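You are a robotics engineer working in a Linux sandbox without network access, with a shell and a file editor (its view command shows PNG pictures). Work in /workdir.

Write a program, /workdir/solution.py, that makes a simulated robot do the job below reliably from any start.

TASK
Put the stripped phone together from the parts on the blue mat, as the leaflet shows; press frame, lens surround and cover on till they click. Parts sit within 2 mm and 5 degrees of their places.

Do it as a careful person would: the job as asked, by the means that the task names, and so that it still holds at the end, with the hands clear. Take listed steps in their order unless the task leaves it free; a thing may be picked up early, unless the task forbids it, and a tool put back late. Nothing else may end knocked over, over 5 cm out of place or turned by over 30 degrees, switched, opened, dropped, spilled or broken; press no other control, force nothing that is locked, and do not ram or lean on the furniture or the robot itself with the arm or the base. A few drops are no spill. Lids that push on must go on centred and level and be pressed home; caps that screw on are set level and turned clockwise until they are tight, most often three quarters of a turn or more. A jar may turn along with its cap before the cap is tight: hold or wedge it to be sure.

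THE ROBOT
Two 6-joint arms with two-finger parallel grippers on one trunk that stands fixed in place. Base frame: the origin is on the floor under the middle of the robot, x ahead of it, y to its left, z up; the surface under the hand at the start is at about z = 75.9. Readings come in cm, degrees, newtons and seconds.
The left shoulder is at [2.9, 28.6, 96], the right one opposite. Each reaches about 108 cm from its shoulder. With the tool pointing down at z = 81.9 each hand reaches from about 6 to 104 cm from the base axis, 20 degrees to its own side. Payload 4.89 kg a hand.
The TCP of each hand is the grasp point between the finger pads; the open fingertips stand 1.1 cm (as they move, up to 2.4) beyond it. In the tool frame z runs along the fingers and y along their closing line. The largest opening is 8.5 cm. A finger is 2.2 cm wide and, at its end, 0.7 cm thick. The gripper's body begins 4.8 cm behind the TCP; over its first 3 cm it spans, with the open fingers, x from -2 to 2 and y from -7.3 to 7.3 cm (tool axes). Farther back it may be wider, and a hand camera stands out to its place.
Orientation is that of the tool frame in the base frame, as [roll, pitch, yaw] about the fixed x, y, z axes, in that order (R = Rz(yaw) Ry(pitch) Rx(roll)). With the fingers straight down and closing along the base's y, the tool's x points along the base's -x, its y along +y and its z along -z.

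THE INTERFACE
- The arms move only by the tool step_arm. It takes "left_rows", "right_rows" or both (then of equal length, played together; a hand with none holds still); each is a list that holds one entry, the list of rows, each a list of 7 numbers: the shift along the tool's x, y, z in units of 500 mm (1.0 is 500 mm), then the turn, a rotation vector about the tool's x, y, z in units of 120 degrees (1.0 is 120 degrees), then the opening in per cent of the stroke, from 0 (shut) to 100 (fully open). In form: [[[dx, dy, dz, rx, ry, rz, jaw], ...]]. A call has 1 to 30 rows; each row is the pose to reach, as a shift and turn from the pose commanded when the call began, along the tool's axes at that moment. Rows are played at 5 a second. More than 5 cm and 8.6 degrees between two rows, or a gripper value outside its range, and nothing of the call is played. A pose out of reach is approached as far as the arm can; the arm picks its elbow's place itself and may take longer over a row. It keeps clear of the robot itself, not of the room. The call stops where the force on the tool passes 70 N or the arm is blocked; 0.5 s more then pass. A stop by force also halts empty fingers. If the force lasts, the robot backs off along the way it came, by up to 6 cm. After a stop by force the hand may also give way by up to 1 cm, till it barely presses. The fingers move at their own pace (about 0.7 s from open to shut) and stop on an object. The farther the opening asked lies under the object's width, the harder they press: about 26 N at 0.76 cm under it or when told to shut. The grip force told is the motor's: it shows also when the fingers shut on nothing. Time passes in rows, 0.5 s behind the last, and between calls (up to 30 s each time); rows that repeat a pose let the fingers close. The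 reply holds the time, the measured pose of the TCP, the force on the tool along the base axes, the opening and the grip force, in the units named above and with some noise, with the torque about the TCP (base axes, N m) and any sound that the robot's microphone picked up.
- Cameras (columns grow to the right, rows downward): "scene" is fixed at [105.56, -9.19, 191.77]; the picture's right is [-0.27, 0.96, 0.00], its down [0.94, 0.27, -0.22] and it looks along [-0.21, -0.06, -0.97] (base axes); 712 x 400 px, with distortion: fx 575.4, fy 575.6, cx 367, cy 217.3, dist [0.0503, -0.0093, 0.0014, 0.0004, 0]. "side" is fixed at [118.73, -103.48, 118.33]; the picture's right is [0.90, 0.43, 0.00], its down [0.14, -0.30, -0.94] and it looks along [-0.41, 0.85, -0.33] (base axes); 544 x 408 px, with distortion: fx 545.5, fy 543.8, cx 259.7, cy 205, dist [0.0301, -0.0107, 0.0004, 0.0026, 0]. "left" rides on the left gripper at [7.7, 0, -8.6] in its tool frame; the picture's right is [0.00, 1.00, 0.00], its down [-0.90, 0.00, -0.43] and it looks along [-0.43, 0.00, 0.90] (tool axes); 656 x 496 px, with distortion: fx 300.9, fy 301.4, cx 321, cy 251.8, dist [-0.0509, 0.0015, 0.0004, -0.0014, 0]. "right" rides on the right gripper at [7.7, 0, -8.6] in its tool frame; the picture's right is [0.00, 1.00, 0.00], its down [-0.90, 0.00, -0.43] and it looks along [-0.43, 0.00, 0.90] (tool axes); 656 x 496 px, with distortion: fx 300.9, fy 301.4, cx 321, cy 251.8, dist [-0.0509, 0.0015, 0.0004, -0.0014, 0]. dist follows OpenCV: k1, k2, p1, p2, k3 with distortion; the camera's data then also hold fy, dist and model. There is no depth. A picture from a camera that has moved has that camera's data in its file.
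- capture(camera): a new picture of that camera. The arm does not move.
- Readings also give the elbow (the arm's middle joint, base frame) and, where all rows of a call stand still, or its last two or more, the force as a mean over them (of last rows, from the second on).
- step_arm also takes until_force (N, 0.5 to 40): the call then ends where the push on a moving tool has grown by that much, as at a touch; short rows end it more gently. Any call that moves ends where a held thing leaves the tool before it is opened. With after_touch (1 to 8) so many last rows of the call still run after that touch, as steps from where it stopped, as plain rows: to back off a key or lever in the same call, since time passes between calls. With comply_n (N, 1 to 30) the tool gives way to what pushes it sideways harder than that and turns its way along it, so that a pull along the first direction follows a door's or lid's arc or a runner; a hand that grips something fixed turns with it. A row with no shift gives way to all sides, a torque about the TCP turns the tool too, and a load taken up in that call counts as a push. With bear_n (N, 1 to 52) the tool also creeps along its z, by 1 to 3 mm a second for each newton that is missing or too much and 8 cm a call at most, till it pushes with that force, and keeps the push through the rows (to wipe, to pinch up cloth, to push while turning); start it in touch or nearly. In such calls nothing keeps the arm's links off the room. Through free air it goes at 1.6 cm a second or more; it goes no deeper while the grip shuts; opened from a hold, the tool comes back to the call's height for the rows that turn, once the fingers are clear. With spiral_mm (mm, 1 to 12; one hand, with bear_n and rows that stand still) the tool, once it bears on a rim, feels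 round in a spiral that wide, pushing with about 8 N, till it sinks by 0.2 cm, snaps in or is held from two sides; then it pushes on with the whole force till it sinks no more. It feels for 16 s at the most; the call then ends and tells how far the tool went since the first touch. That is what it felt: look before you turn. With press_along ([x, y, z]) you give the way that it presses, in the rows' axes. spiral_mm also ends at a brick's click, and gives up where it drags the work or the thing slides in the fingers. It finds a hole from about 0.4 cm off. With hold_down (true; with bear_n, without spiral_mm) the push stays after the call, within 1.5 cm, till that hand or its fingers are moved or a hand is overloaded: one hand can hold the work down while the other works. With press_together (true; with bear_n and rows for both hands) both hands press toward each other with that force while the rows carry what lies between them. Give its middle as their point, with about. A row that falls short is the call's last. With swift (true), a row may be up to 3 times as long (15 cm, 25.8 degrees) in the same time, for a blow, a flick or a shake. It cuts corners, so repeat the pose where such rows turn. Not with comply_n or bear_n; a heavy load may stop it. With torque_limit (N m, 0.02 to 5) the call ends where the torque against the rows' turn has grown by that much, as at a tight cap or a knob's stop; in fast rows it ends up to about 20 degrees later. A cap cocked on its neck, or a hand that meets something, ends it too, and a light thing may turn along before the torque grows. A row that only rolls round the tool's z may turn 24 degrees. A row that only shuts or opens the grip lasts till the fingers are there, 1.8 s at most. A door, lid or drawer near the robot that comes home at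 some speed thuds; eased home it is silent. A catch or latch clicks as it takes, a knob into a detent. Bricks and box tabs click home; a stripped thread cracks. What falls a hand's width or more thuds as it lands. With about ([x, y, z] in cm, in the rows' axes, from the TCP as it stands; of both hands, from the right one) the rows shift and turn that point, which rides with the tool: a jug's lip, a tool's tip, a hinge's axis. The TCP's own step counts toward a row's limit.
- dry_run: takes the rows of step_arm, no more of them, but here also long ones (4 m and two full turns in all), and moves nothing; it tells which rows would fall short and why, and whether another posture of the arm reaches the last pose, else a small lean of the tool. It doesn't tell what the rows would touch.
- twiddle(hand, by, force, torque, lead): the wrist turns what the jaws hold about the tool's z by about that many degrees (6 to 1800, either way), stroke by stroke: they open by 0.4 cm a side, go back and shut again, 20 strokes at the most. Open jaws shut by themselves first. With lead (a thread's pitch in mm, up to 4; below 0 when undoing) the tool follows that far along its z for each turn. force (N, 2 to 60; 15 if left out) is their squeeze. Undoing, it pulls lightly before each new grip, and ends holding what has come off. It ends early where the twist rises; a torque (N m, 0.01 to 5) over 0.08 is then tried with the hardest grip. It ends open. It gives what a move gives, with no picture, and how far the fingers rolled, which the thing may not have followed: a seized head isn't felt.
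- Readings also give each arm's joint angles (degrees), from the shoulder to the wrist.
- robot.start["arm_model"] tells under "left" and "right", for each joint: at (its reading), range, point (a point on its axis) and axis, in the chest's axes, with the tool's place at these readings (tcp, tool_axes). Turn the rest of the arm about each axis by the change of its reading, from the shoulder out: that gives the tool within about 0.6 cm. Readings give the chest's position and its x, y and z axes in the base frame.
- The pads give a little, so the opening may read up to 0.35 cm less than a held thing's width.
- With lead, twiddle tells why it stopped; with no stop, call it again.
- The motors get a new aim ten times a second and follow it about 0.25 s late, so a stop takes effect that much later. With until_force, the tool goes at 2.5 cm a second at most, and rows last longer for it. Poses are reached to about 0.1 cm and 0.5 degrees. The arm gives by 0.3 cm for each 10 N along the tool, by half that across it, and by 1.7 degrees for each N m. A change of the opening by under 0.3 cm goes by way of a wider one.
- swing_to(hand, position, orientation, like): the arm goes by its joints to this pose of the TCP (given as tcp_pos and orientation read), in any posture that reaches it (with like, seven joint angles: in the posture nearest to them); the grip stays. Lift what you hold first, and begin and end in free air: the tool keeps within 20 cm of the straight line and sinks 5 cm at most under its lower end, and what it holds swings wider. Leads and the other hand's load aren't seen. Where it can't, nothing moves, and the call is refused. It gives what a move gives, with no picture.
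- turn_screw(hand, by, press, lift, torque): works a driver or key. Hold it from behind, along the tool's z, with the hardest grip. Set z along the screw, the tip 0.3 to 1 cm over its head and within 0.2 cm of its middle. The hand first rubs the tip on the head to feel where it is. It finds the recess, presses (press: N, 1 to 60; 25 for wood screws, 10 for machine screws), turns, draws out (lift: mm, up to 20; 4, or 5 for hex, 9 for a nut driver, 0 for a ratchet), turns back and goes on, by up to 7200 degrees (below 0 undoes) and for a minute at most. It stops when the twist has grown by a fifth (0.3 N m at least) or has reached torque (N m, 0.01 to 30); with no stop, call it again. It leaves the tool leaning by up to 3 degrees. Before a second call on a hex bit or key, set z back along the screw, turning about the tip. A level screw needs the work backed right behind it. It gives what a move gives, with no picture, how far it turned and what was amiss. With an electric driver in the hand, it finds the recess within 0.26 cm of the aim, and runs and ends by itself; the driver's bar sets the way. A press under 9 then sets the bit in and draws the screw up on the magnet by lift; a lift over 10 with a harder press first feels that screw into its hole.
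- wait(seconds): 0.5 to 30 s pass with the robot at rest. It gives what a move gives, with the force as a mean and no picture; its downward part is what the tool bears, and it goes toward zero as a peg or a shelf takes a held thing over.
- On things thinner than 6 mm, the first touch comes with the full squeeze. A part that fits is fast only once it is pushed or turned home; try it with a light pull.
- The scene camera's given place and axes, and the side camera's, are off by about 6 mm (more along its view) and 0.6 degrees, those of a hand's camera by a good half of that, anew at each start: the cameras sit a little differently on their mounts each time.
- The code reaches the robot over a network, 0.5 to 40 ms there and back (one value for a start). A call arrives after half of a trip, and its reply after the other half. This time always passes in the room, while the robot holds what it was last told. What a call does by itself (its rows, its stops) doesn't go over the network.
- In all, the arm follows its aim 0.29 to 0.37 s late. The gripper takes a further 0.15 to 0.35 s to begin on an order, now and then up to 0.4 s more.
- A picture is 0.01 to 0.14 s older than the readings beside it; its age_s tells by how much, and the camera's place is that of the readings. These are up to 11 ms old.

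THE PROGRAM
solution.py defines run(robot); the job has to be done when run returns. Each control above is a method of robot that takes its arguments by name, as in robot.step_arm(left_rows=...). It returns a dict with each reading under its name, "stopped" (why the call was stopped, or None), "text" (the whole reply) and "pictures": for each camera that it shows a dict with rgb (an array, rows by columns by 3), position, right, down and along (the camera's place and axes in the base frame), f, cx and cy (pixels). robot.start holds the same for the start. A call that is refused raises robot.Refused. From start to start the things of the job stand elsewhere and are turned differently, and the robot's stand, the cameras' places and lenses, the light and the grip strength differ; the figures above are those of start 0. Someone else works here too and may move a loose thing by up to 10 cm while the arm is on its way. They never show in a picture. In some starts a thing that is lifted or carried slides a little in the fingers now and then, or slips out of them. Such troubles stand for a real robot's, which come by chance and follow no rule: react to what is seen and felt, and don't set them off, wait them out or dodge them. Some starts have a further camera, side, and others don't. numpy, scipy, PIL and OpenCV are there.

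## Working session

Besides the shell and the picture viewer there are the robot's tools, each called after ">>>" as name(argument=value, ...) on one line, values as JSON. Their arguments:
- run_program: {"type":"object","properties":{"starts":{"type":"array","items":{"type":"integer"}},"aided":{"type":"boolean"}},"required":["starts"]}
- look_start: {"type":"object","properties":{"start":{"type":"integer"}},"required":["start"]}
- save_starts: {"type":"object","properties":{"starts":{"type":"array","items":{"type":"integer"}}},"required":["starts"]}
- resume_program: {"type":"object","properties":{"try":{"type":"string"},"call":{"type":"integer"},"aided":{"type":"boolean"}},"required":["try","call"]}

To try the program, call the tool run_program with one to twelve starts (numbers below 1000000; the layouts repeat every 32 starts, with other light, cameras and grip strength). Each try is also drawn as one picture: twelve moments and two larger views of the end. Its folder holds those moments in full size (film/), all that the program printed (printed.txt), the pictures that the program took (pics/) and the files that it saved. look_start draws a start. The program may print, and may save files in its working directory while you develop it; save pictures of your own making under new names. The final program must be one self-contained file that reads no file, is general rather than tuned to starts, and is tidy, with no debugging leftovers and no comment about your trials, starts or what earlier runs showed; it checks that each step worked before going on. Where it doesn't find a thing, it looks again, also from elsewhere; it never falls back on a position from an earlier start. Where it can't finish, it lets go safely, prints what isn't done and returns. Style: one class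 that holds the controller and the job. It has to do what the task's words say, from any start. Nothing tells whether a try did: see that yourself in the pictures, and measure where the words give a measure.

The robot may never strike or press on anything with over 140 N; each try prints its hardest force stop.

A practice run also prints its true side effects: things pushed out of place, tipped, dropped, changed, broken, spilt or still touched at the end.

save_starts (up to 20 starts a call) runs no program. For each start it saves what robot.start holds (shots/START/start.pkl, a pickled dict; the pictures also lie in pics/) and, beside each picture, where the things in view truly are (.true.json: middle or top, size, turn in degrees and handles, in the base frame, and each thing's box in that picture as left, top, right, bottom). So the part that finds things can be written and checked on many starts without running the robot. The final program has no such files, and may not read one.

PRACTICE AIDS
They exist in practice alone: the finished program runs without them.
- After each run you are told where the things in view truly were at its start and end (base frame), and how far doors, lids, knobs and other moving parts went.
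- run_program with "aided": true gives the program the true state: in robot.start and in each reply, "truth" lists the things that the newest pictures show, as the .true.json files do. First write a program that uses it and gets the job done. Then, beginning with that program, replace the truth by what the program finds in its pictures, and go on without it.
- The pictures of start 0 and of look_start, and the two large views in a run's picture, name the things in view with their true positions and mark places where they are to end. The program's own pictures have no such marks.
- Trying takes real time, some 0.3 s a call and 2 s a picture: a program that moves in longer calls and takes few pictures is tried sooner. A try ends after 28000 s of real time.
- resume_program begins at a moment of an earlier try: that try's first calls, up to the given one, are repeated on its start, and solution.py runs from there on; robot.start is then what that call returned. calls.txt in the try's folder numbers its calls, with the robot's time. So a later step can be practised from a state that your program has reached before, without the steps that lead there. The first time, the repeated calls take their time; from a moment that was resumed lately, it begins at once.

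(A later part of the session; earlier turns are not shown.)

```bash
cd /workdir; sed -n 1,420p dev/job_v9.py
```

```text
"""Rebuilds the stripped phone on the blue mat with the left arm and its camera.

Lengths are in cm, angles in degrees, poses are 4 x 4 matrices in the base frame. In the frame of a
part, x points to the top end of the phone, y to its left, and the origin is the middle of its underside.
"""
from collections import namedtuple
from functools import lru_cache

import cv2
import numpy as np
from scipy import fft
from scipy.optimize import least_squares
from scipy.spatial.transform import Rotation

# A rounded rectangle at height z on a part: a flat "mark", the rim of a "hole" or the outline of a "body".
Shape = namedtuple("Shape", "kind x y half_x half_y radius z colour", defaults=(None,))
# base: the part that carries it; seat: its place there; rim: how high above the seat its pocket begins;
# tips: how high above its underside the fingertips grip; turns: how many ways round it looks the same;
# presses: the spots (x, y, z) where it is pushed home; clicks: whether it snaps in;
# shine: by what factor it may look brighter or darker, as it catches the light; hollow: how deep, from below;
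# back: how many of its shapes show from below too, if it can fall on its face and that can be seen.
Part = namedtuple("Part", "name shapes base seat rim tips turns presses clicks shine hollow back",
                  defaults=(None, None, 0.3, 0.0, 1, (), False, 1.2, 0.0, 0))
View = namedtuple("View", "rgb gain lens camera tool opening")

BLUE, SHADE, BLACK, DARK = (52, 122, 192), (30, 80, 140), (35, 36, 42), (62, 65, 74)
GREY, SILVER, GOLD, CREAM = (140, 148, 158), (195, 203, 210), (205, 180, 105), (190, 198, 165)

CHASSIS = Part("chassis", (
    Shape("mark", 0, 0, 7.96, 3.56, 0.8, 0.3, GREY),
    Shape("mark", -0.85, 0, 4.1, 2.8, 0.2, 0, DARK),
    Shape("mark", -0.85, -1.5, 3.52, 0.565, 0.15, 0, CREAM),
    Shape("mark", -0.85, 1.5, 3.52, 0.565, 0.15, 0, CREAM),
    Shape("mark", 5.7, -0.8, 1.3, 1.7, 0.2, 0, (200, 130, 70)),
    Shape("mark", 4.86, 2.0, 0.4, 0.4, 0.4, 0, BLACK),
    Shape("mark", 6.61, 2.0, 0.5, 0.5, 0.5, 0, BLACK),
    Shape("mark", -6.05, -2.69, 0.4, 0.4, 0.4, 0, DARK),
    Shape("mark", -6.5, 2.3, 0.8, 0.8, 0.2, 0, (85, 88, 98))))
BOARD = Part("logic board", (
    Shape("body", 0, 0, 2.0, 3.335, 0.6, 0.2, (35, 85, 130)),
    Shape("mark", 0, 2.0, 1.9, 1.01, 0.3, 0.22, BLACK),
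    Shape("hole", -0.87, 2.0, 0.64, 0.64, 0.03, 0.22, SHADE),
    Shape("hole", 0.88, 2.0, 0.745, 0.745, 0.03, 0.22, SHADE),
    Shape("mark", 0.54, -2.05, 0.95, 0.845, 0.03, 0.29, SILVER),
    Shape("mark", 0.09, -0.15, 1.3, 0.845, 0.03, 0.29, SILVER),
    Shape("mark", -1.57, -1.9, 0.2, 0.69, 0.03, 0.29, CREAM)),
    CHASSIS, (5.745, 0, 0), presses=((0, -0.15, 0.325),))
SMALL_CAMERA = Part("small camera", (
    Shape("body", 0, 0, 0.595, 0.595, 0.1, 0.32, BLACK),),
    BOARD, (-0.87, 2.0, 0), turns=4, presses=((-0.1, 0, 0.435),))
LARGE_CAMERA = Part("large camera", (
    Shape("body", 0, 0, 0.705, 0.705, 0.12, 0.34, (115, 125, 130)),
    Shape("mark", 0, 0, 0.555, 0.555, 0.555, 0.365, BLACK)),
    BOARD, (0.88, 2.0, 0), turns=4, presses=((0.15, 0, 0.42),), shine=2.0, back=1)
SOCKET = Part("socket board", (
    Shape("body", 0, 0, 1.145, 1.41, 0.15, 0.2, (45, 110, 70)),
    Shape("mark", -0.79, 0.4, 0.34, 0.41, 0.03, 0.355, SILVER),
    Shape("mark", 0.8, -0.1, 0.195, 0.9, 0.03, 0.33, SILVER),
    Shape("mark", -0.71, -0.8, 0.19, 0.19, 0.03, 0.32, GOLD)),
    CHASSIS, (-6.6, -0.375, 0), presses=((0, 0, 0.425),), back=1)
MOTOR = Part("vibration motor", (
    Shape("body", 0, 0, 0.62, 0.62, 0.2, 0.37, GOLD),),
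    CHASSIS, (-6.05, -2.69, 0), turns=4, presses=((0, 0, 0.385),), shine=1.6)
SPEAKER = Part("loudspeaker", (
    Shape("body", 0, 0, 1.145, 1.02, 0.1, 0.37, DARK),
    Shape("mark", 0.3, 0, 0.605, 0.75, 0.03, 0.39, SILVER)),
    CHASSIS, (-6.6, 2.32, 0), tips=0.03, presses=((0, 0, 0.415),), back=1)
BATTERY = Part("battery", (
    Shape("body", 0, 0, 4.28, 2.935, 0.2, 0.39, (48, 50, 58)),
    Shape("mark", 3.98, 0, 0.3, 2.92, 0.03, 0.395, (215, 185, 55))),
    CHASSIS, (-0.85, 0, 0), tips=-0.04, presses=((0, 0, 0.43),))
FRAME = Part("inner frame", (
    Shape("body", 0, 0, 8.2, 3.8, 1.0, 0.62, (55, 75, 115)),
    Shape("mark", 0, 0, 8.03, 3.63, 0.85, 0.625, (115, 155, 210)),
    Shape("hole", -1.0, 0, 4.595, 3.63, 0.03, 0.625, SHADE),
    Shape("hole", 5.745, 2.0, 1.735, 1.085, 0.05, 0.625, SHADE),
    Shape("mark", 5.2, -1.0, 0.8, 1.3, 0.2, 0.635, DARK),
    Shape("mark", -7.0, -1.98, 0.355, 0.61, 0.05, 0.635, (185, 205, 230))),
    CHASSIS, (0, 0, -0.07), rim=0.4, tips=0.05, presses=((5.2, -0.5, 0.66), (-6.7, 0, 0.66)), clicks=True, hollow=0.5)
SURROUND = Part("lens surround", (
    Shape("body", 0, 0, 1.95, 1.3, 0.6, 0.38, (105, 115, 135)),
    Shape("mark", 0, 0, 1.75, 1.1, 0.45, 0.4, (25, 26, 30)),
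    Shape("mark", 0.84, 0, 0.735, 0.735, 0.735, 0.435, (95, 125, 170)),
    Shape("mark", 0.84, 0, 0.5, 0.5, 0.5, 0.435, DARK),
    Shape("mark", -0.105, -0.645, 0.17, 0.17, 0.17, 0.4, SILVER)),
    FRAME, (5.745, 2.0, 0.52), rim=0.1, tips=0.06, presses=((0, 0, 0.47),), clicks=True, back=2)
COVER = Part("cover", (
    Shape("body", 0, 0, 8.12, 3.72, 1.0, 0.11, (40, 135, 125)),
    Shape("hole", 5.75, 2.0, 1.99, 1.335, 0.6, 0.11, SHADE)),
    FRAME, (0, 0, 0.62), rim=0.3, tips=-0.16, presses=((0, 0, 0.17), (-6, 0, 0.17), (5.5, -1.5, 0.17)), clicks=True)
LEAFLET = (BOARD, SMALL_CAMERA, LARGE_CAMERA, SOCKET, MOTOR, SPEAKER, BATTERY, FRAME, SURROUND, COVER)

# Heights against the floor of the chassis: the mat, and the pads on it that hold the parts.
MAT_LEVEL, PAD_LEVEL = -1.62, -0.82
MAT = Shape("body", 0, 0, 12.5, 30.0, 0, MAT_LEVEL)
# How far from the middle of the mat the hand may turn round with room to spare.
VIEW_HALF = 24.8
# As blocks: the fixture with its stops and the floor of the chassis; the ribs; the bars that carry the frame.
FIXTURE = Shape("body", 0, 0, 9.3, 4.7, 0, -0.24)
SOLID = (FIXTURE, Shape("body", 0, 0, 9.3, 1.8, 0, -0.01), Shape("body", 0, 0, 8.2, 3.8, 0, 0),
         *(Shape("body", x, y, 0.65, 0.42, 0, 0.16) for x in (-6.1, 6.1) for y in (-4.2, 4.2)))
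RIBS = tuple(Shape("body", x, y, half_x, half_y, 0, 0.3) for x, y, half_x, half_y in (
    (5.7, 0, 2.25, 3.56), (-6.55, 0, 1.4, 3.56), (0, 3.28, 7.9, 0.3), (0, -3.28, 7.9, 0.3)))
BARS = tuple(Shape("body", x, 0, 0.4, 4.4, 0, 0) for x in (-5.6, 5.6))
# The part of the bench that is searched for the chassis: its middle at the height of the fixture, and its half size.
WORK_CENTRE, WORK_REACH = (72.0, 15.0, 78.1), (25, 30)

STROKE = 8.5
FINGER_HALF, FINGER_THICK, FINGER_GAP = 1.1, 0.75, 0.4
# A finger is thicker from some way above its tip.
KNUCKLE_HEIGHT, KNUCKLE_THICK = 0.8, 1.7
# The arm's stiffness in N per cm, and the force in N of a light touch.
STIFFNESS, TOUCH = 22.0, 2.5
# How far from its due height a part may be felt and still be in.
FLUSH = 0.095
SIDES = (0, 90, 180, 270)
DOWN = np.diag([-1.0, 1.0, -1.0, 1.0])
# How far a fit may take a pose: x, y, z, and the turns about them.
FIXED = (3e-3, 3e-3, 1e-3, 1e-3, 1e-3, 0.05)
SLIDING = (1.0, 1.0, 1e-3, 1e-3, 1e-3, 10.0)
NUDGED = (0.02, 0.02, 1e-3, 1e-3, 1e-3, 1.0)
LEVEL = (1.0, 1.0, 1.0, 1e-3, 1e-3, 10.0)
FREE = (1.0, 1.0, 1.0, 10.0, 10.0, 10.0)


class PhoneRebuild:
    """The arm's controller, the vision and the job."""

    def __init__(self, robot):
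        self.robot = robot
        self.reading = robot.start
        self.bias = np.zeros(3)
        self.bias_samples = []
        self.aim = self.tool()
        self.opening = STROKE
        self.mount = self.shift(7.68, 0, -8.58) @ self.turn(y=-25.47) @ self.turn(z=90)
        self.mount_fix = np.eye(4)
        self.mat = None
        self.poses = {}
        self.pads = []
        self.overview = []
        self.earlier = None
        self.done = []
        self.held = self.hold = None
        self.failed_grasps, self.shoved = [], []
        self.catches = 0
        self.fell = self.disturbed = False

    # ---- geometry

    @staticmethod
    def shift(x=0.0, y=0.0, z=0.0):
        pose = np.eye(4)
        pose[:3, 3] = x, y, z
        return pose

    @staticmethod
    def turn(x=0.0, y=0.0, z=0.0):
        pose = np.eye(4)
        pose[:3, :3] = Rotation.from_rotvec([x, y, z], degrees=True).as_matrix()
        return pose

    @classmethod
    def motion(cls, step):
        return cls.shift(*step[:3]) @ cls.turn(*step[3:])

    @staticmethod
    def offset(pose, goal):
        """Shift and rotation vector from pose to goal, along the axes of pose."""
        change = np.linalg.inv(pose) @ goal
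        return np.r_[change[:3, 3], Rotation.from_matrix(change[:3, :3]).as_rotvec(degrees=True)]

    @staticmethod
    def apply(pose, points):
        return np.asarray(points, float) @ pose[:3, :3].T + pose[:3, 3]

    @staticmethod
    def yaw(pose):
        return np.degrees(np.arctan2(pose[1, 0] - pose[0, 1], pose[0, 0] + pose[1, 1]))

    @staticmethod
    def tilt(pose):
        return np.degrees(np.arccos(min(1.0, abs(pose[2, 2]))))

    @classmethod
    def levelled(cls, pose, z=None):
        return cls.shift(pose[0, 3], pose[1, 3], pose[2, 3] if z is None else z) @ cls.turn(z=cls.yaw(pose))

    @staticmethod
    def fingertip(opening):
        """How far the fingertips stand beyond the TCP."""
        return float(np.sqrt(5.5 ** 2 - (opening / 2 - 0.66) ** 2) - 3.075)

    # ---- the arm

    def tool(self):
        pose = self.shift(*(np.array(self.reading["left_tcp_pos"]) + self.bias))
        pose[:3, :3] = Rotation.from_euler("xyz", self.reading["left_orientation"], degrees=True).as_matrix()
        return pose

    def width(self):
        return self.reading["left_grip_width"]

    def force(self):
        return self.reading.get("left_mean force", self.reading["left_force"])

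    def push(self):
        """The upward force on the tool."""
        return self.force()[2]

    def posture(self, pose):
        """For a pose of the tool: the arm's spare reach, its heading, its last joint, and the height of its wrist."""
        model = self.robot.start["arm_model"]["left"]
        points, axes = np.array(model["point"]), np.array(model["axis"])
        aside = abs((points[5] - points[0]) @ axes[1])
        links = sum(np.linalg.norm(np.cross(points[b] - points[a], axes[1])) for a, b in ((1, 3), (3, 4)))
        wrist_link = abs((points[6] - points[5]) @ axes[5])
        hand = abs((np.array(model["tcp"]) - points[5]) @ axes[6])
        shoulder = points[0] + self.robot.start["chest position"]
        wrist = self.apply(pose, (0, 0, -hand)) - shoulder
        heading = np.arctan2(wrist[1], wrist[0]) + np.arcsin(min(1.0, aside / np.hypot(*wrist[:2])))
        ahead = np.array([np.cos(heading), np.sin(heading), 0.0])
        link = np.cross((ahead[1], -ahead[0], 0.0), pose[:3, 2])
        wrist -= wrist_link * link / np.linalg.norm(link)
        roll = np.arctan2(-link @ pose[:3, 1], -link @ pose[:3, 0])
        return links - np.hypot(wrist @ ahead, wrist[2]), np.degrees(heading), np.degrees(roll), (shoulder + wrist)[2]

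    def allowed(self, pose):
        """Whether the arm reaches a pose, with wrist and camera clear of what stands on and beside the mat."""
        slack, _, roll, wrist = self.posture(pose)
        camera = self.apply(np.linalg.inv(self.mat) @ pose, self.mount[:3, 3])
        return (slack > 0.8 and abs(roll) < 171 and wrist > self.mat[2, 3] + 7.2
                and abs(camera[1]) < MAT.half_y + 1 and camera[2] > 4)

    def twist(self, pose):
        """The turn of the tool about its axis, counted within the range of the last joint, and its lean."""
        near = sum(self.posture(pose)[1:3])
        twist = (self.yaw(pose @ DOWN) - near + 180) % 360 - 180 + near
        return twist, Rotation.from_matrix((pose @ DOWN @ self.turn(z=-twist))[:3, :3]).as_rotvec(degrees=True)

    def line(self, start, goal, step):
        (twist0, lean0), (twist1, lean1) = self.twist(start), self.twist(goal)
        travel = goal[:3, 3] - start[:3, 3]
        angle = abs(twist1 - twist0) + np.linalg.norm(lean1 - lean0)
        count = max(1, int(np.ceil(max(np.linalg.norm(travel) / step, angle / 7.5))))
        return [self.shift(*(start[:3, 3] + share * travel)) @ self.turn(*(lean0 + share * (lean1 - lean0)))
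                @ self.turn(z=twist0 + share * (twist1 - twist0)) @ DOWN
                for share in np.arange(1, count + 1) / count]

    def go(self, *goals, opening=None, step=3.0, rest=1):
        """Moves through the goals in straight lines. Tells whether the arm got through unhindered."""
        if opening is not None:
            self.opening = float(np.clip(opening, 0, STROKE))
        path = [self.aim]
        for goal in goals:
            path += self.line(path[-1], goal, step)
        path = path[1:] + [path[-1]] * rest
        for first in range(0, len(path), 30):
            chunk = path[first:first + 30]
            rows = [[*(self.offset(self.aim, pose) / (50, 50, 50, 120, 120, 120)).tolist(),
                     100 * self.opening / STROKE] for pose in chunk]
            self.reading = self.robot.step_arm(left_rows=[rows])
            self.aim = chunk[-1]
            if not self.attend():
                self.aim = self.tool()
                return False
        return True

    def listen(self, reply):
        heard = " ".join(line for line in reply["text"].splitlines() if "heard" in line)
        self.catches += heard.count("snap") + heard.count("click") - heard.count("pop")

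    def attend(self):
        """Notes the sounds of a move and the loss of a held part. Tells whether all went as planned."""
        self.listen(self.reading)
        if self.held and self.reading["left_finger_force"] < 2:
            print(f"The {self.held.name} slipped out of the fingers; looking for it.")
            self.poses[self.held.name] = self.resting(self.held, self.tool() @ self.hold)
            self.held, self.fell = None, True
            return False
        short = "out of reach" in self.reading["text"] and np.abs(self.offset(self.aim, self.tool())[:3]).max() > 0.25
        return not self.reading["stopped"] and not short

    def grip(self, opening):
        return self.go(opening=opening, rest=3)

    @staticmethod
    def fingers(width, gap=0.0):
        """The lower corners of the fingers, about the middle between their tips, with z up along them."""
        return np.array([(x, sign * (width / 2 + y), z) for x in (-FINGER_HALF, 0, FINGER_HALF) for sign in (-1, 1)
                         for y, z in ((0.1, 0), (gap + FINGER_THICK, 0), (gap + KNUCKLE_THICK, KNUCKLE_HEIGHT))])

    def travel(self, goal, opening=None):
        """Goes to the goal over all that stands on the mat. A part is carried slowly, and low lest it fall far."""
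        step, room, floor = (2.0, 0.45, PAD_LEVEL + 0.3) if self.held else (3.0, 1.2, 0.5)
        points = (0, 0, self.fingertip(self.width() if self.held else 1.3)) - self.fingers(self.width())
        if self.held:
            points = np.vstack([points, self.apply(self.hold, self.footprint(self.held))])
        route, heights = [self.aim] + self.line(self.aim, goal, 0.9 * step), []
        for pose in route:
            lowest = self.apply(pose, points)
            ground = np.maximum(self.ground(lowest, self.held, 2.5), self.mat[2, 3] + floor)
            heights.append(pose[2, 3] + max(0.0, (ground + room - lowest[:, 2]).max()))
        heights = np.minimum(np.maximum.accumulate(heights), np.maximum.accumulate(heights[::-1])[::-1])
        route = [self.shift(z=height - pose[2, 3]) @ pose for height, pose in zip(heights, route)]
        if opening is not None and heights[0] > self.aim[2, 3] + 0.1 and not self.go(route[0], rest=0):
            return False
        return self.go(*route, goal, opening=opening, step=step, rest=2)

    def settle(self, goal, across, along, tries=16):
        """The joints stick and slip, so the goal is approached anew till the reading is near enough."""
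        trim = np.zeros(3)
        for attempt in range(tries):
            target = self.shift(*trim) @ goal
            if not self.go(*([self.shift(z=0.3) @ target] if attempt else []), target, step=0.4, rest=2):
                return False
            error = goal[:3, 3] - self.tool()[:3, 3]
            if self.push() > TOUCH / 2:
                error[2] = 0
            ease = 1 + max(0, attempt - 7) / 4
            if np.abs(error[:2]).max() < across * ease and abs(error[2]) < along * ease:
                break
            trim += 0.35 * error
        return True

    def feel(self, lowest, force):
        """Sinks in small steps till it meets about that force, at most to the lowest height. Tells if it met it."""
        while self.push() < 0.65 * force and self.aim[2, 3] > lowest + 0.01:
            step = min(0.06 + (force - self.push()) / STIFFNESS, self.aim[2, 3] - lowest)
            if not self.go(self.shift(z=-step) @ self.aim, step=0.4, rest=3):
                break
        return self.push() >= 0.65 * force

    def tip_height(self):
        return self.tool()[2, 3] - self.fingertip(self.width())

    def ease_off(self):
        force = self.push()
        if force > TOUCH / 2:
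            self.go(self.shift(z=force / STIFFNESS + 0.15) @ self.aim, step=0.05 + force / 100, rest=0)

    # ---- pictures

    def view_of(self, picture, on_hand):
        camera = self.shift(*picture["position"])
        left, _, right = np.linalg.svd(np.column_stack([picture[axis] for axis in ("right", "down", "along")]))
        camera[:3, :3] = left @ right
        lens = (picture["f"], picture.get("fy", picture["f"]), picture["cx"], picture["cy"],
                *picture.get("dist", np.zeros(5)))
        tool = camera @ np.linalg.inv(self.mount) if on_hand else None
        rgb = np.asarray(picture["rgb"], np.float32)
        return View(rgb, self.exposure(rgb), lens, camera, tool, self.width())

    def look(self):
        reply = self.robot.capture(camera="left")
        self.listen(reply)
        view = self.view_of(reply["pictures"]["left"], True)
        self.bias_samples.append(view.tool[:3, 3] - self.reading["left_tcp_pos"])
        bias = np.median(self.bias_samples[-7:], axis=0)
        self.aim = self.shift(*(bias - self.bias)) @ self.aim
        self.bias = bias
        return view

    def leanings(self, point, twist, most):
        """Poses at a point, from upright to leaning back towards the arm, which then reaches farther."""
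        heading = np.radians(self.posture(self.shift(*point) @ DOWN)[1])
        return [self.shift(*point) @ self.turn(lean * np.sin(heading), -lean * np.cos(heading)) @ self.turn(z=twist)
                for lean in range(0, most, 3)]

    def viewpoint(self, target, twist, distance):
        """A pose that shows a point ahead of the fingers, leaning only as far as the arm's reach demands."""
        poses = [pose @ self.shift(2, 0, max(distance, 5.5 + 3.2 * np.tan(np.radians(self.tilt(pose))))) @ DOWN
                 for pose in self.leanings(target, twist, 60)]
        return next(filter(self.allowed, poses), None)

    def eye(self, view):
        return view.camera if view.tool is None else view.camera @ self.mount_fix

    def project(self, view, points):
        eye = self.eye(view)
        local = (points - eye[:3, 3]) @ eye[:3, :3]
        depth = np.maximum(local[..., 2], 1e-3)
        x, y = np.clip(local[..., 0] / depth, -2, 2), np.clip(local[..., 1] / depth, -2, 2)
        fx, fy, cx, cy, k1, k2, p1, p2, k3 = view.lens
        r2 = x * x + y * y
        gain = 1 + r2 * (k1 + r2 * (k2 + r2 * k3))
        return np.stack([fx * (x * gain + 2 * p1 * x * y + p2 * (r2 + 2 * x * x)) + cx,
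                         fy * (y * gain + p1 * (r2 + 2 * y * y) + 2 * p2 * x * y) + cy], axis=-1)

    def visible(self, view, points):
        """Which points lie in the picture and not behind the gripper."""
        pixels = self.project(view, points)
        seen = ((pixels > 4) & (pixels < np.array(view.rgb.shape[1::-1]) - 5)).all(axis=-1)
        if view.tool is None:
            return seen
        to_tool = np.linalg.inv(view.tool)
        eye = self.apply(to_tool, self.eye(view)[:3, 3])
        ray = self.apply(to_tool, points) - eye
        for plane in (FINGER_HALF, 0.0, -FINGER_HALF):
            share = (plane - eye[0]) / np.minimum(ray[..., 0], -1e-6)
            aside = np.abs(eye[1] + share * ray[..., 1]) - view.opening / 2
            height = self.fingertip(view.opening) - eye[2] - share * ray[..., 2]
            outside = FINGER_THICK + 0.1 + np.interp(height, (0.7, 0.9, 2.5, 3.5), (0, 0.8, 1.2, 6))
            finger = (height > -0.08) & (aside > -0.06) & (aside < outside)
            seen &= ~((share < 1.02) & (finger | (height > 4.4)))
        return seen

    # ---- finding parts

    @staticmethod
    @lru_cache
    def outline(part):
        """Points along the edges of a part: place, outward normal, and index of the shape."""
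        spacing = np.clip(part.shapes[0].half_x / 14, 0.06, 0.2)
        rows = []
        for index, shape in enumerate(part.shapes):
            half = np.array([shape.half_x, shape.half_y])
            if shape.radius >= half.max():
                normals = [(np.cos(angle), np.sin(angle)) for angle in np.arange(20) * np.pi / 10]
                spots = [half * normal for normal in normals]
```

```bash
cd /workdir; sed -n 420,830p dev/job_v9.py
```

```text
                spots = [half * normal for normal in normals]
            else:
                spots, normals = [], []
                for normal in np.array([(1, 0), (0, 1), (-1, 0), (0, -1)]):
                    side = np.abs(normal[::-1])
                    length = half @ side - max(shape.radius, 0.08)
                    for along in np.linspace(-length, length, max(2, int(2 * length / spacing))):
                        spots.append(half * normal + along * side)
                        normals.append(normal)
            rows += [(shape.x + x, shape.y + y, shape.z, *normal, 0, index) for (x, y), normal in zip(spots, normals)]
        rows = np.array(rows)
        return rows[:, :3], rows[:, 3:6], rows[:, 6].astype(int)

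    def contour(self, part, pose, view):
        """The edge points of a part that this view may show: a body's near sides have a lower edge too."""
        points, normals, index = self.outline(part)
        sight = self.apply(np.linalg.inv(pose), self.eye(view)[:3, 3]) - points
        facing = (sight * normals).sum(axis=1) / np.abs(sight[:, 2])
        kind = np.array([shape.kind for shape in part.shapes])[index]
        near, seated = (kind == "body") & (facing > 0.15), self.in_place(part, pose)
        keep = ~((kind == "hole") & (facing < -0.15)) & ~(near & seated)
        for other in LEAFLET:
            if other.name in self.done and self.covers(other, part):
                place, body = self.seat_in(other, part), other.shapes[0]
                keep &= (np.abs(points[:, :2] - place[:2]) > (body.half_x + 0.1, body.half_y + 0.1)).any(axis=1)
        lower = np.r_[np.zeros(keep.sum(), bool), np.ones((keep & near).sum(), bool)]
        points = np.vstack([points[keep], points[keep & near] * (1, 1, 0)])
        normals = np.vstack([normals[keep], normals[keep & near]])
        seen = self.visible(view, self.apply(pose, points))
        return points[seen], normals[seen], (seen & ~lower).sum()

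    @staticmethod
    def covers(other, part):
        return part in (other.base, other.base.base)

    @staticmethod
    def seat_in(other, part):
        return np.add(other.seat, 0 if other.base is part else other.base.seat)

    def edges(self, view, pose, points, normals, reach):
        """Searches the picture across each edge point. Gives pixel, direction and whether an edge is there."""
        pixels = self.project(view, self.apply(pose, points))
        along = self.project(view, self.apply(pose, points + 0.01 * np.cross((0, 0, 1), normals))) - pixels
        along /= np.linalg.norm(along, axis=1, keepdims=True) + 1e-9
        across = along[:, ::-1] * (1, -1)
        steps = np.arange(-reach - 1, reach + 1.01, 0.25)
        grid = (pixels[:, None, None] + steps[:, None, None] * across[:, None, None]
                + np.array([-1.0, 0, 1])[:, None] * along[:, None, None]).astype(np.float32)
        samples = cv2.remap(view.rgb, grid.reshape(len(pixels), -1, 2), None, cv2.INTER_CUBIC)
        profile = samples.reshape(len(pixels), len(steps), 3, 3).mean(axis=2)
        slope = np.linalg.norm(profile[:, 6:] - profile[:, :-6], axis=2)
        before, here, after, steps = slope[:, :-2], slope[:, 1:-1], slope[:, 2:], steps[4:-4]
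        worth = np.sqrt(here) * np.exp(-0.5 * (steps / reach) ** 2) * ((here >= before) & (here > after))
        pick = np.arange(len(pixels)), worth.argmax(axis=1)
        bend = np.minimum(before[pick] - 2 * here[pick] + after[pick], -1e-6)
        distance = steps[pick[1]] + 0.125 * (before[pick] - after[pick]) / bend
        found = (worth[pick] > 0) & (here[pick] > 7)
        return pixels + np.where(found, distance, 0)[:, None] * across, across, found

    def misfit(self, sightings, pose):
        return np.concatenate([((self.project(view, self.apply(pose, points)) - pixels) * across).sum(axis=1)
                               for view, points, pixels, across in sightings])

    def fit(self, part, start, views, spread, reaches=(4, 2.5, 1.5, 1.5)):
        """Fits a part's pose to the edges in the views. Gives it and the share of its edges that are met."""
        pose, state, share = start, np.zeros(6), 0.0
        stiffness = np.array(spread) ** -2.0
        for reach in reaches:
            sightings, total = [], 0
            for view in views:
                points, normals, count = self.contour(part, pose, view)
                if len(points):
                    pixels, across, found = self.edges(view, pose, points, normals, reach)
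                    sightings.append((view, points[found], pixels[found], across[found]))
                    total += count
            if sum(len(sighting[1]) for sighting in sightings) < 10:
                return pose, 0.0
            for tolerance in reach * np.array([1, 0.5, 0.3, 0.25]):
                error = self.misfit(sightings, pose)
                slopes = np.array([(self.misfit(sightings, start @ self.motion(state + 1e-3 * unit)) - error) / 1e-3
                                   for unit in np.eye(6)])
                weighted = slopes / (1 + (error / tolerance) ** 2) ** 2
                state -= np.linalg.solve(weighted @ slopes.T + np.diag(stiffness), weighted @ error + stiffness * state)
                pose = start @ self.motion(state)
            share = (np.abs(self.misfit(sightings, pose)) < 0.7).sum() / max(total, 10)
        return pose, share

    def fit_widely(self, part, rough, views, spread):
        """The best of the fits from several starts round a rough pose: a parallel edge can hold one back."""
        return max((self.fit(part, rough @ self.shift(x, y), views, spread, (6, 4, 2.5, 1.5, 1.5))
                    for x in (0, -0.2, 0.2) for y in (0, -0.2, 0.2)), key=lambda fit: fit[1])

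    @classmethod
    def paint(cls, part, spots, blur):
        """The colours of a part at spots of its top, and how much of each spot belongs to it."""
        colours, mask = 0, cls.outside(part.shapes[0], spots) < -blur
        for shape in part.shapes:
            cover = np.clip(0.5 - cls.outside(shape, spots) / blur, 0, 1)
            colours += cover * (np.multiply.outer(shape.colour, np.ones_like(cover)) - colours)
            if shape.kind == "hole":
                mask = mask * (1 - cover)
        return colours, mask

    @classmethod
    @lru_cache(400)
    def drawing(cls, part, yaw, scale, size):
        """A part from above, in layers: the doubled directions of its edges, its colours and its mask."""
        spin = cls.turn(z=yaw)
        spots = (np.moveaxis(np.mgrid[-size:size + 1, -size:size + 1], 0, -1) * scale) @ spin[:2, :2]
        colours, mask = cls.paint(part, spots, scale)
        mask = mask / mask.sum()
        points, normals, _ = cls.outline(part)
        cells = np.rint(cls.apply(spin, points)[:, :2] / scale).astype(int) + size
        doubled = 2 * (np.arctan2(normals[:, 1], normals[:, 0]) + np.radians(yaw))
        edges = np.zeros(mask.shape, complex)
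        np.add.at(edges, tuple(cells.T), np.exp(1j * doubled) / len(points))
        return np.float32([edges.real, edges.imag, *(colours * mask), mask, (colours ** 2).sum(axis=0) * mask])

    @staticmethod
    def outside(shape, spots):
        """How far spots lie outside a shape, seen from above."""
        x = np.abs(spots[..., 0] - shape.x) - shape.half_x + shape.radius
        y = np.abs(spots[..., 1] - shape.y) - shape.half_y + shape.radius
        return np.hypot(np.maximum(x, 0), np.maximum(y, 0)) + np.minimum(np.maximum(x, y), 0) - shape.radius

    def search(self, part, view, plane, reach, swing=180):
        """Looks for a part that lies on a plane, near its origin. Gives the best (score, pose) pairs."""
        body = part.shapes[0]
        radius = np.hypot(body.half_x, body.half_y)
        pixel = np.linalg.norm((self.eye(view) - plane)[:3, 3]) / view.lens[0]
        scale = round(max(np.clip(radius / 20, 0.07, 0.28), pixel), 2)
        size = int(radius / scale) + 2
        half = np.ceil(np.broadcast_to(reach, 2) / scale).astype(int) + size
        cells = np.moveaxis(np.mgrid[-half[0]:half[0] + 1, -half[1]:half[1] + 1], 0, -1) * scale
        surface = self.apply(plane, np.dstack([cells, np.full(cells.shape[:2], body.z)]))
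        image = cv2.remap(cv2.GaussianBlur(view.rgb, (0, 0), 0.4 * scale / pixel),
                          self.project(view, surface).astype(np.float32), None, cv2.INTER_LINEAR) * view.gain
        seen = np.float32(self.visible(view, surface))
        dx, dy = (cv2.Sobel(image, cv2.CV_32F, *order) / 8 for order in ((0, 1), (1, 0)))
        xx, yy, xy = ((a * b).sum(axis=2) for a, b in ((dx, dx), (dy, dy), (dx, dy)))
        layers = np.array([(xx - yy) / (xx + yy + 150), 2 * xy / (xx + yy + 150), *np.moveaxis(image, 2, 0),
                           (image ** 2).sum(axis=2), np.ones_like(seen)]) * seen
        padded = [fft.next_fast_len(length, True) for length in seen.shape]
        spectra = fft.rfft2(layers, padded)
        cells = cells[size:-size, size:-size]
        best, best_yaw = np.full(cells.shape[:2], -1.0), np.zeros(cells.shape[:2])
        pitch = int(np.clip(np.degrees(2 * scale / radius), 4, 10))
        count = int(min(swing, 180 / part.turns) / pitch + 0.5)
        for yaw in range(-count * pitch, count * pitch + 1, pitch):
            kernels = fft.rfft2(self.drawing(part, yaw, scale, size), padded).conj()
            terms = spectra * kernels
            sums = fft.irfft2([terms[:2].sum(axis=0), spectra[6] * kernels[5], terms[2:5].sum(axis=0), *terms[5:]],
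                              padded)
            lines, shown, *products = sums[:, :best.shape[0], :best.shape[1]]
            score = lines / np.maximum(shown, 0.7) * self.kinship(part, *(products / np.maximum(shown, 0.05)))
            score[shown < 0.4] = -1
            best_yaw[score > best] = yaw
            best = np.maximum(best, score)
        found = []
        for _ in range(6):
            cell = np.unravel_index(best.argmax(), best.shape)
            if best[cell] > 0.12:
                found.append((float(best[cell]), plane @ self.shift(*cells[cell]) @ self.turn(z=best_yaw[cell])))
            best[np.linalg.norm(cells - cells[cell], axis=2) < body.half_y] = -1
        return found

    @staticmethod
    def kinship(part, shared, seen, known):
        """From the mean products of the colours seen and those known of a part to a figure between 0 and 1."""
        gain = np.clip(shared / np.maximum(known, 1), 1 / part.shine, part.shine)
        return 1 / (1 + np.maximum(seen - 2 * gain * shared + gain ** 2 * known, 0) / 110 ** 2)

    def likeness(self, part, pose, views):
        """How well the colours seen at a pose match those of a part."""
        spots = self.footprint(part, 13) * 0.9 + (0, 0, part.shapes[0].z)
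        colours, mask = self.paint(part, spots, 0.05)
        points, figures = self.apply(pose, spots), []
        for view in views:
            shown = self.visible(view, points) & (mask > 0.5)
            if shown.sum() > 10:
                pixels = self.project(view, points[shown])[None].astype(np.float32)
                seen, known = cv2.remap(view.rgb, pixels, None, cv2.INTER_LINEAR)[0] * view.gain, colours.T[shown]
                products = np.mean([seen * known, seen ** 2, known ** 2], axis=1).sum(axis=1)
                figures.append(self.kinship(part, *products))
        return float(np.mean(figures)) if figures else 0.0

    @staticmethod
    def exposure(rgb):
        """The gain that gives the mat its usual brightness."""
        red, green, blue = rgb[::4, ::4].reshape(-1, 3).T
        mat = (blue > 1.25 * green) & (green > 1.5 * red) & (blue > 70)
        if mat.sum() < 100:
            return 1.0
        return float(np.clip((BLUE[1] + BLUE[2]) / np.percentile((green + blue)[mat], 60), 0.6, 1.8))

    # ---- what stands on the mat

    def loose(self):
        return [part for part in LEAFLET if part.name not in self.done]

    def seat(self, part):
        return self.poses[part.base.name] @ self.shift(*part.seat)

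    def in_place(self, part, pose):
        if part.base is None or part.base.name not in self.poses:
            return False
        error = self.offset(self.seat(part), pose)
        return np.hypot(*error[:2]) < 0.18 and abs(error[2]) < 0.15 and np.linalg.norm(error[3:]) < 4.5

    def upright(self, part, pose):
        """Of the ways round in which a part looks the same, the one nearest to the phone's."""
        pitch = 360 / part.turns
        return pose @ self.turn(z=pitch * np.round(self.yaw(np.linalg.inv(pose) @ self.mat) / pitch))

    @staticmethod
    def footprint(part, count=5):
        body, shares = part.shapes[0], np.linspace(-1, 1, count)
        return np.array([(x * body.half_x, y * body.half_y, 0) for x in shares for y in shares])

    @staticmethod
    def thickness(part):
        return max(shape.z for shape in part.shapes)

    def ground(self, points, but, margin=0.0):
        """The height of the highest thing within a margin of each point, leaving one part out."""
        blocks = [(shape, self.mat) for shape in SOLID + RIBS] + self.pads
        blocks += [(part.shapes[0]._replace(z=self.thickness(part)), self.poses[part.name])
                   for part in LEAFLET if part.name in self.poses and not (but and but.name == part.name)]
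        return self.highest(blocks, points, margin)

    def highest(self, blocks, points, margin=0.0):
        heights = np.full(np.shape(points)[:-1], self.mat[2, 3] + MAT_LEVEL)
        for shape, pose in blocks:
            local = self.apply(np.linalg.inv(pose), points)
            local[..., 2] = shape.z
            top = np.where(self.outside(shape, local) < margin, self.apply(pose, local)[..., 2], -np.inf)
            heights = np.maximum(heights, top)
        return heights

    def resting(self, part, pose):
        """Roughly where a part comes to lie if it is let go at a pose."""
        return self.levelled(pose, float(self.ground(self.apply(pose, self.footprint(part) * 0.7), part).mean()))

    def on_phone(self, pose, margin=0.0):
        return self.outside(FIXTURE, self.offset(self.mat, pose)) < margin

    def near_seat(self, part, pose):
        error = self.offset(self.seat(part), pose)
        return np.hypot(*error[:2]) < 0.5 + part.shapes[0].half_y / 4 and abs(error[5]) < 10

    # ---- setting up

    def find_chassis(self):
        home = self.aim
        for x, y in ((0, 0), (0, 15), (-10, -10), (10, 0)):
            self.go(self.shift(x, y) @ home, step=4)
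            scene = self.view_of(self.robot.capture(camera="scene")["pictures"]["scene"], False)
            for view in (self.look(), scene):
                found = self.search(CHASSIS, view, self.shift(*WORK_CENTRE), WORK_REACH)
                if found and found[0][0] > 0.33 and self.calibrate(found[0][1]):
                    return True
        return False

    def calibrate(self, pose):
        """Learns how the camera sits on the hand, from views round the chassis and a touch of its floor."""
        self.mat, sightings = pose, []
        self.travel(pose @ self.shift(0, 0, 14) @ DOWN)
        for x, y, z, yaw in ((0, 0, 14, 0), (1, 2, 7, 40), (1, 3, 4.5, 90), (5, 0, 4.5, 0), (0, -3, 4.5, -90),
                             (-1, 0, 4, 0)):
            self.go(pose @ self.shift(x, y, z) @ self.turn(z=yaw) @ DOWN)
            view = self.look()
            found = self.search(CHASSIS, view, pose, 5, 12)
            seen, share = self.fit_widely(CHASSIS, found[0][1] if found else pose, [view], FREE)
            if share < 0.7:
                return False
            sightings.append((view, seen))
            pose = self.levelled(seen)
        pose = self.reconcile(sightings, pose)
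        floor = pose @ self.shift(CHASSIS.shapes[1].x, 0, self.fingertip(0)) @ DOWN
        self.go(self.shift(z=1.2) @ floor, opening=0, rest=4)
        if not self.feel(floor[2, 3] - 1.5, 4):
            return False
        rise = self.tip_height() - pose[2, 3]
        self.mount_fix = self.shift(*(rise * view.camera[2, :3])) @ self.mount_fix
        self.poses[CHASSIS.name] = self.mat = self.shift(z=rise) @ pose
        return True

    def reconcile(self, sightings, rough):
        """Corrects the camera's mount so that all views show the chassis at one level pose, and gives that pose."""
        outlines = [self.contour(CHASSIS, seen, view)[0] for view, seen in sightings]
        pixels = [self.project(view, self.apply(seen, points)) for (view, seen), points in zip(sightings, outlines)]

        def unpack(state):
            self.mount_fix = self.motion(state[:6])
            return rough @ self.shift(*state[6:9]) @ self.turn(z=state[9])

        def errors(state):
            pose = unpack(state)
            misses = [self.project(view, self.apply(pose, points)) - shown
                      for (view, _), points, shown in zip(sightings, outlines, pixels)]
            return np.r_[np.vstack(misses).ravel(), 10 * state[:3]]

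        return unpack(least_squares(errors, np.zeros(10)).x)

    def survey(self):
        """Finds the loose parts in views of the whole mat, the large ones first."""
        targets = [self.mat @ self.shift(0, y, PAD_LEVEL) for y in (17, 0, -17)]
        self.overview, places = [], {}
        for target in targets:
            tool = self.viewpoint(target[:3, 3], self.yaw(self.mat), 15)
            if tool is not None:
                self.travel(tool, opening=STROKE)
            self.overview.append(self.look())
        for part in sorted(self.loose(), key=lambda part: -part.shapes[0].half_y):
            found = [(score * (1 if self.outside(MAT, self.offset(self.mat, pose)) < 0 else 0.6), pose)
                     for view, target in zip(self.overview, targets)
                     for score, pose in self.search(part, view, target, 15)]
            for score, pose in sorted(found, key=lambda pair: -pair[0]):
                if score > 0.28 and not self.on_phone(pose) and all(
                        self.outside(other.shapes[0], self.offset(place, pose)) > 0 for other, place in places.items()):
                    places[part] = self.poses[part.name] = self.upright(part, pose)
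                    break
        self.pads = self.pads or [(pad, pose) for part, pose in places.items() for pad in self.pads_of(part)]

    @staticmethod
    def pads_of(part):
        halves = np.array([part.shapes[0].half_x, part.shapes[0].half_y])
        return BARS if part is FRAME else [Shape("body", 0, 0, *(halves - np.clip(halves / 4, 0.2, 0.5)), 0, 0)]

    # ---- finding a part again

    def candidates(self, part, view, guess, reach):
        """Poses near the guess at which a view may show the part, level or else leaning on something.

        The phone and its fixture have much that looks like a small part, so more poses are kept there.
        """
        large, near = part.shapes[0].half_y > 2, self.on_phone(guess, 2.5)
        cluttered = near and not large
        heights = self.mat[2, 3] - guess[2, 3] + np.array([MAT_LEVEL, PAD_LEVEL, -0.2, 0.4])
        found = [pair for z in heights
                 for pair in self.search(part, view, self.shift(z=z) @ guess, reach)[:6 if cluttered else 3]]
        sure = 0.9 if self.hold is not None and (large or near) else 0.55
        if max((score for score, _ in found), default=0) < sure:
            turns = [turn for lean in (-24, -12, 12, 24) for turn in (self.turn(x=lean), self.turn(y=lean))]
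            for plane in [self.shift(z=z - 0.3) @ guess @ turn for z in heights[1:] for turn in turns]:
                found += self.search(part, view, plane, reach, 32 if large else 180)[:1]
            for plane in self.slopes(part, guess) if cluttered else ():
                found += self.search(part, view, plane, (reach, 1.5))[:1]
        found = [(score - self.doubt(part, pose, guess), pose) for score, pose in found
                 if score > 0.22 and (near or not self.on_phone(pose))]
        found.sort(key=lambda pair: -pair[0])
        poses = [self.upright(part, pose) for score, pose in found if cluttered or score > found[0][0] - 0.3]
        return self.distinct(poses, view)[:16] if cluttered else poses[:8]

    def distinct(self, poses, view):
        """Of the poses that a view shows at one place, the first two."""
        pixels = np.array([self.project(view, pose[:3, 3]) for pose in poses])
        return [pose for index, pose in enumerate(poses)
                if (np.linalg.norm(pixels[:index] - pixels[index], axis=1) < 10).sum() < 2]

    def slopes(self, part, guess):
        """The planes in which a part may stand against the side of the fixture, if it fell near there."""
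        x, y = self.offset(self.mat, guess)[:2]
        edge = self.mat @ self.shift(x, np.copysign(FIXTURE.half_y, y), FIXTURE.z)
        return [edge @ self.turn(x=np.copysign(lean, -y)) for lean in range(30, 70, 5)
                if abs(y) > FIXTURE.half_y - 2
                and 2 * part.shapes[0].half_y * np.sin(np.radians(lean)) > FIXTURE.z - MAT_LEVEL - 0.1]

    def doubt(self, part, pose, guess):
        """What speaks against a pose: its distance from the guess, and that nothing known would bear it there."""
        underside = self.apply(pose, self.footprint(part, 25) * 0.96)
        sunk = self.ground(underside, part) - underside[:, 2]
        misfit = max(0, -sunk.max(), np.percentile(sunk, 97) - (1.0 if self.on_phone(pose) else part.hollow))
        return 0.02 * np.hypot(*self.offset(guess, pose)[:2]) + min(misfit, 0.25)

    def merit(self, part, pose, views, spread):
        """Fits a part to the views. Gives how well its edges and colours are met, and the pose."""
        pose, share = self.fit(part, pose, views, spread)
        return share * self.likeness(part, pose, views), pose

    def tilted(self, part, rough, views):
        """Fits a part with all freedom. That alone gains some merit, which is taken off."""
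        merit, pose = self.merit(part, rough, views, FREE)
        return merit - (0.1 if self.tilt(pose) > 1 + 5 / part.shapes[0].half_x else 0.25), pose

    def refine(self, part, rough, views):
        """Fits a part from a rough pose in the ways that it may lie: tilted, level, or flat on mat or pad."""
        starts = [self.fit(part, rough, views, FREE, (8, 5, 3))[0]] + ([rough] if self.tilt(rough) > 28 else [])
        merit, free = max((self.tilted(part, start, views) for start in starts), key=lambda fit: fit[0])
        level_merit, level = self.merit(part, self.levelled(free), views, LEVEL)
        floors = self.mat[2, 3] + np.array([MAT_LEVEL, PAD_LEVEL])
        return [(merit, free), (level_merit - (0.1 if np.abs(floors - level[2, 3]).min() < 0.12 else 0.03), level),
                *(self.merit(part, self.levelled(free, z), views, SLIDING)
                  for z in floors if abs(z - free[2, 3]) < 0.6)]

    def rock(self, part, fit, views):
        """Betters a poor fit by nudging it and tipping it about its sides, whose two edges are easily mixed up."""
        body = part.shapes[0]
        hinges = [self.turn(z=side) @ self.shift(body.half_y if side % 180 else body.half_x) for side in SIDES]
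        moves = [hinge @ self.turn(y=angle) @ np.linalg.inv(hinge) for hinge in hinges for angle in (-9, -4, 4, 9)]
        moves += [self.shift(*(length * way)) for way in np.eye(3) for length in (-0.4, 0.4)]
        while fit[0] < 0.78:
            better = max((self.tilted(part, fit[1] @ move, views) for move in moves), key=lambda fit: fit[0])
            if better[0] < fit[0] + 0.02:
                break
            fit = better
        return fit

    def mistaken(self, part, pose, merit):
        """Whether a find is something else: it is stuck in the fixture, or was there before the part left its place."""
        underside = self.apply(pose, self.footprint(part) * 0.7)
```

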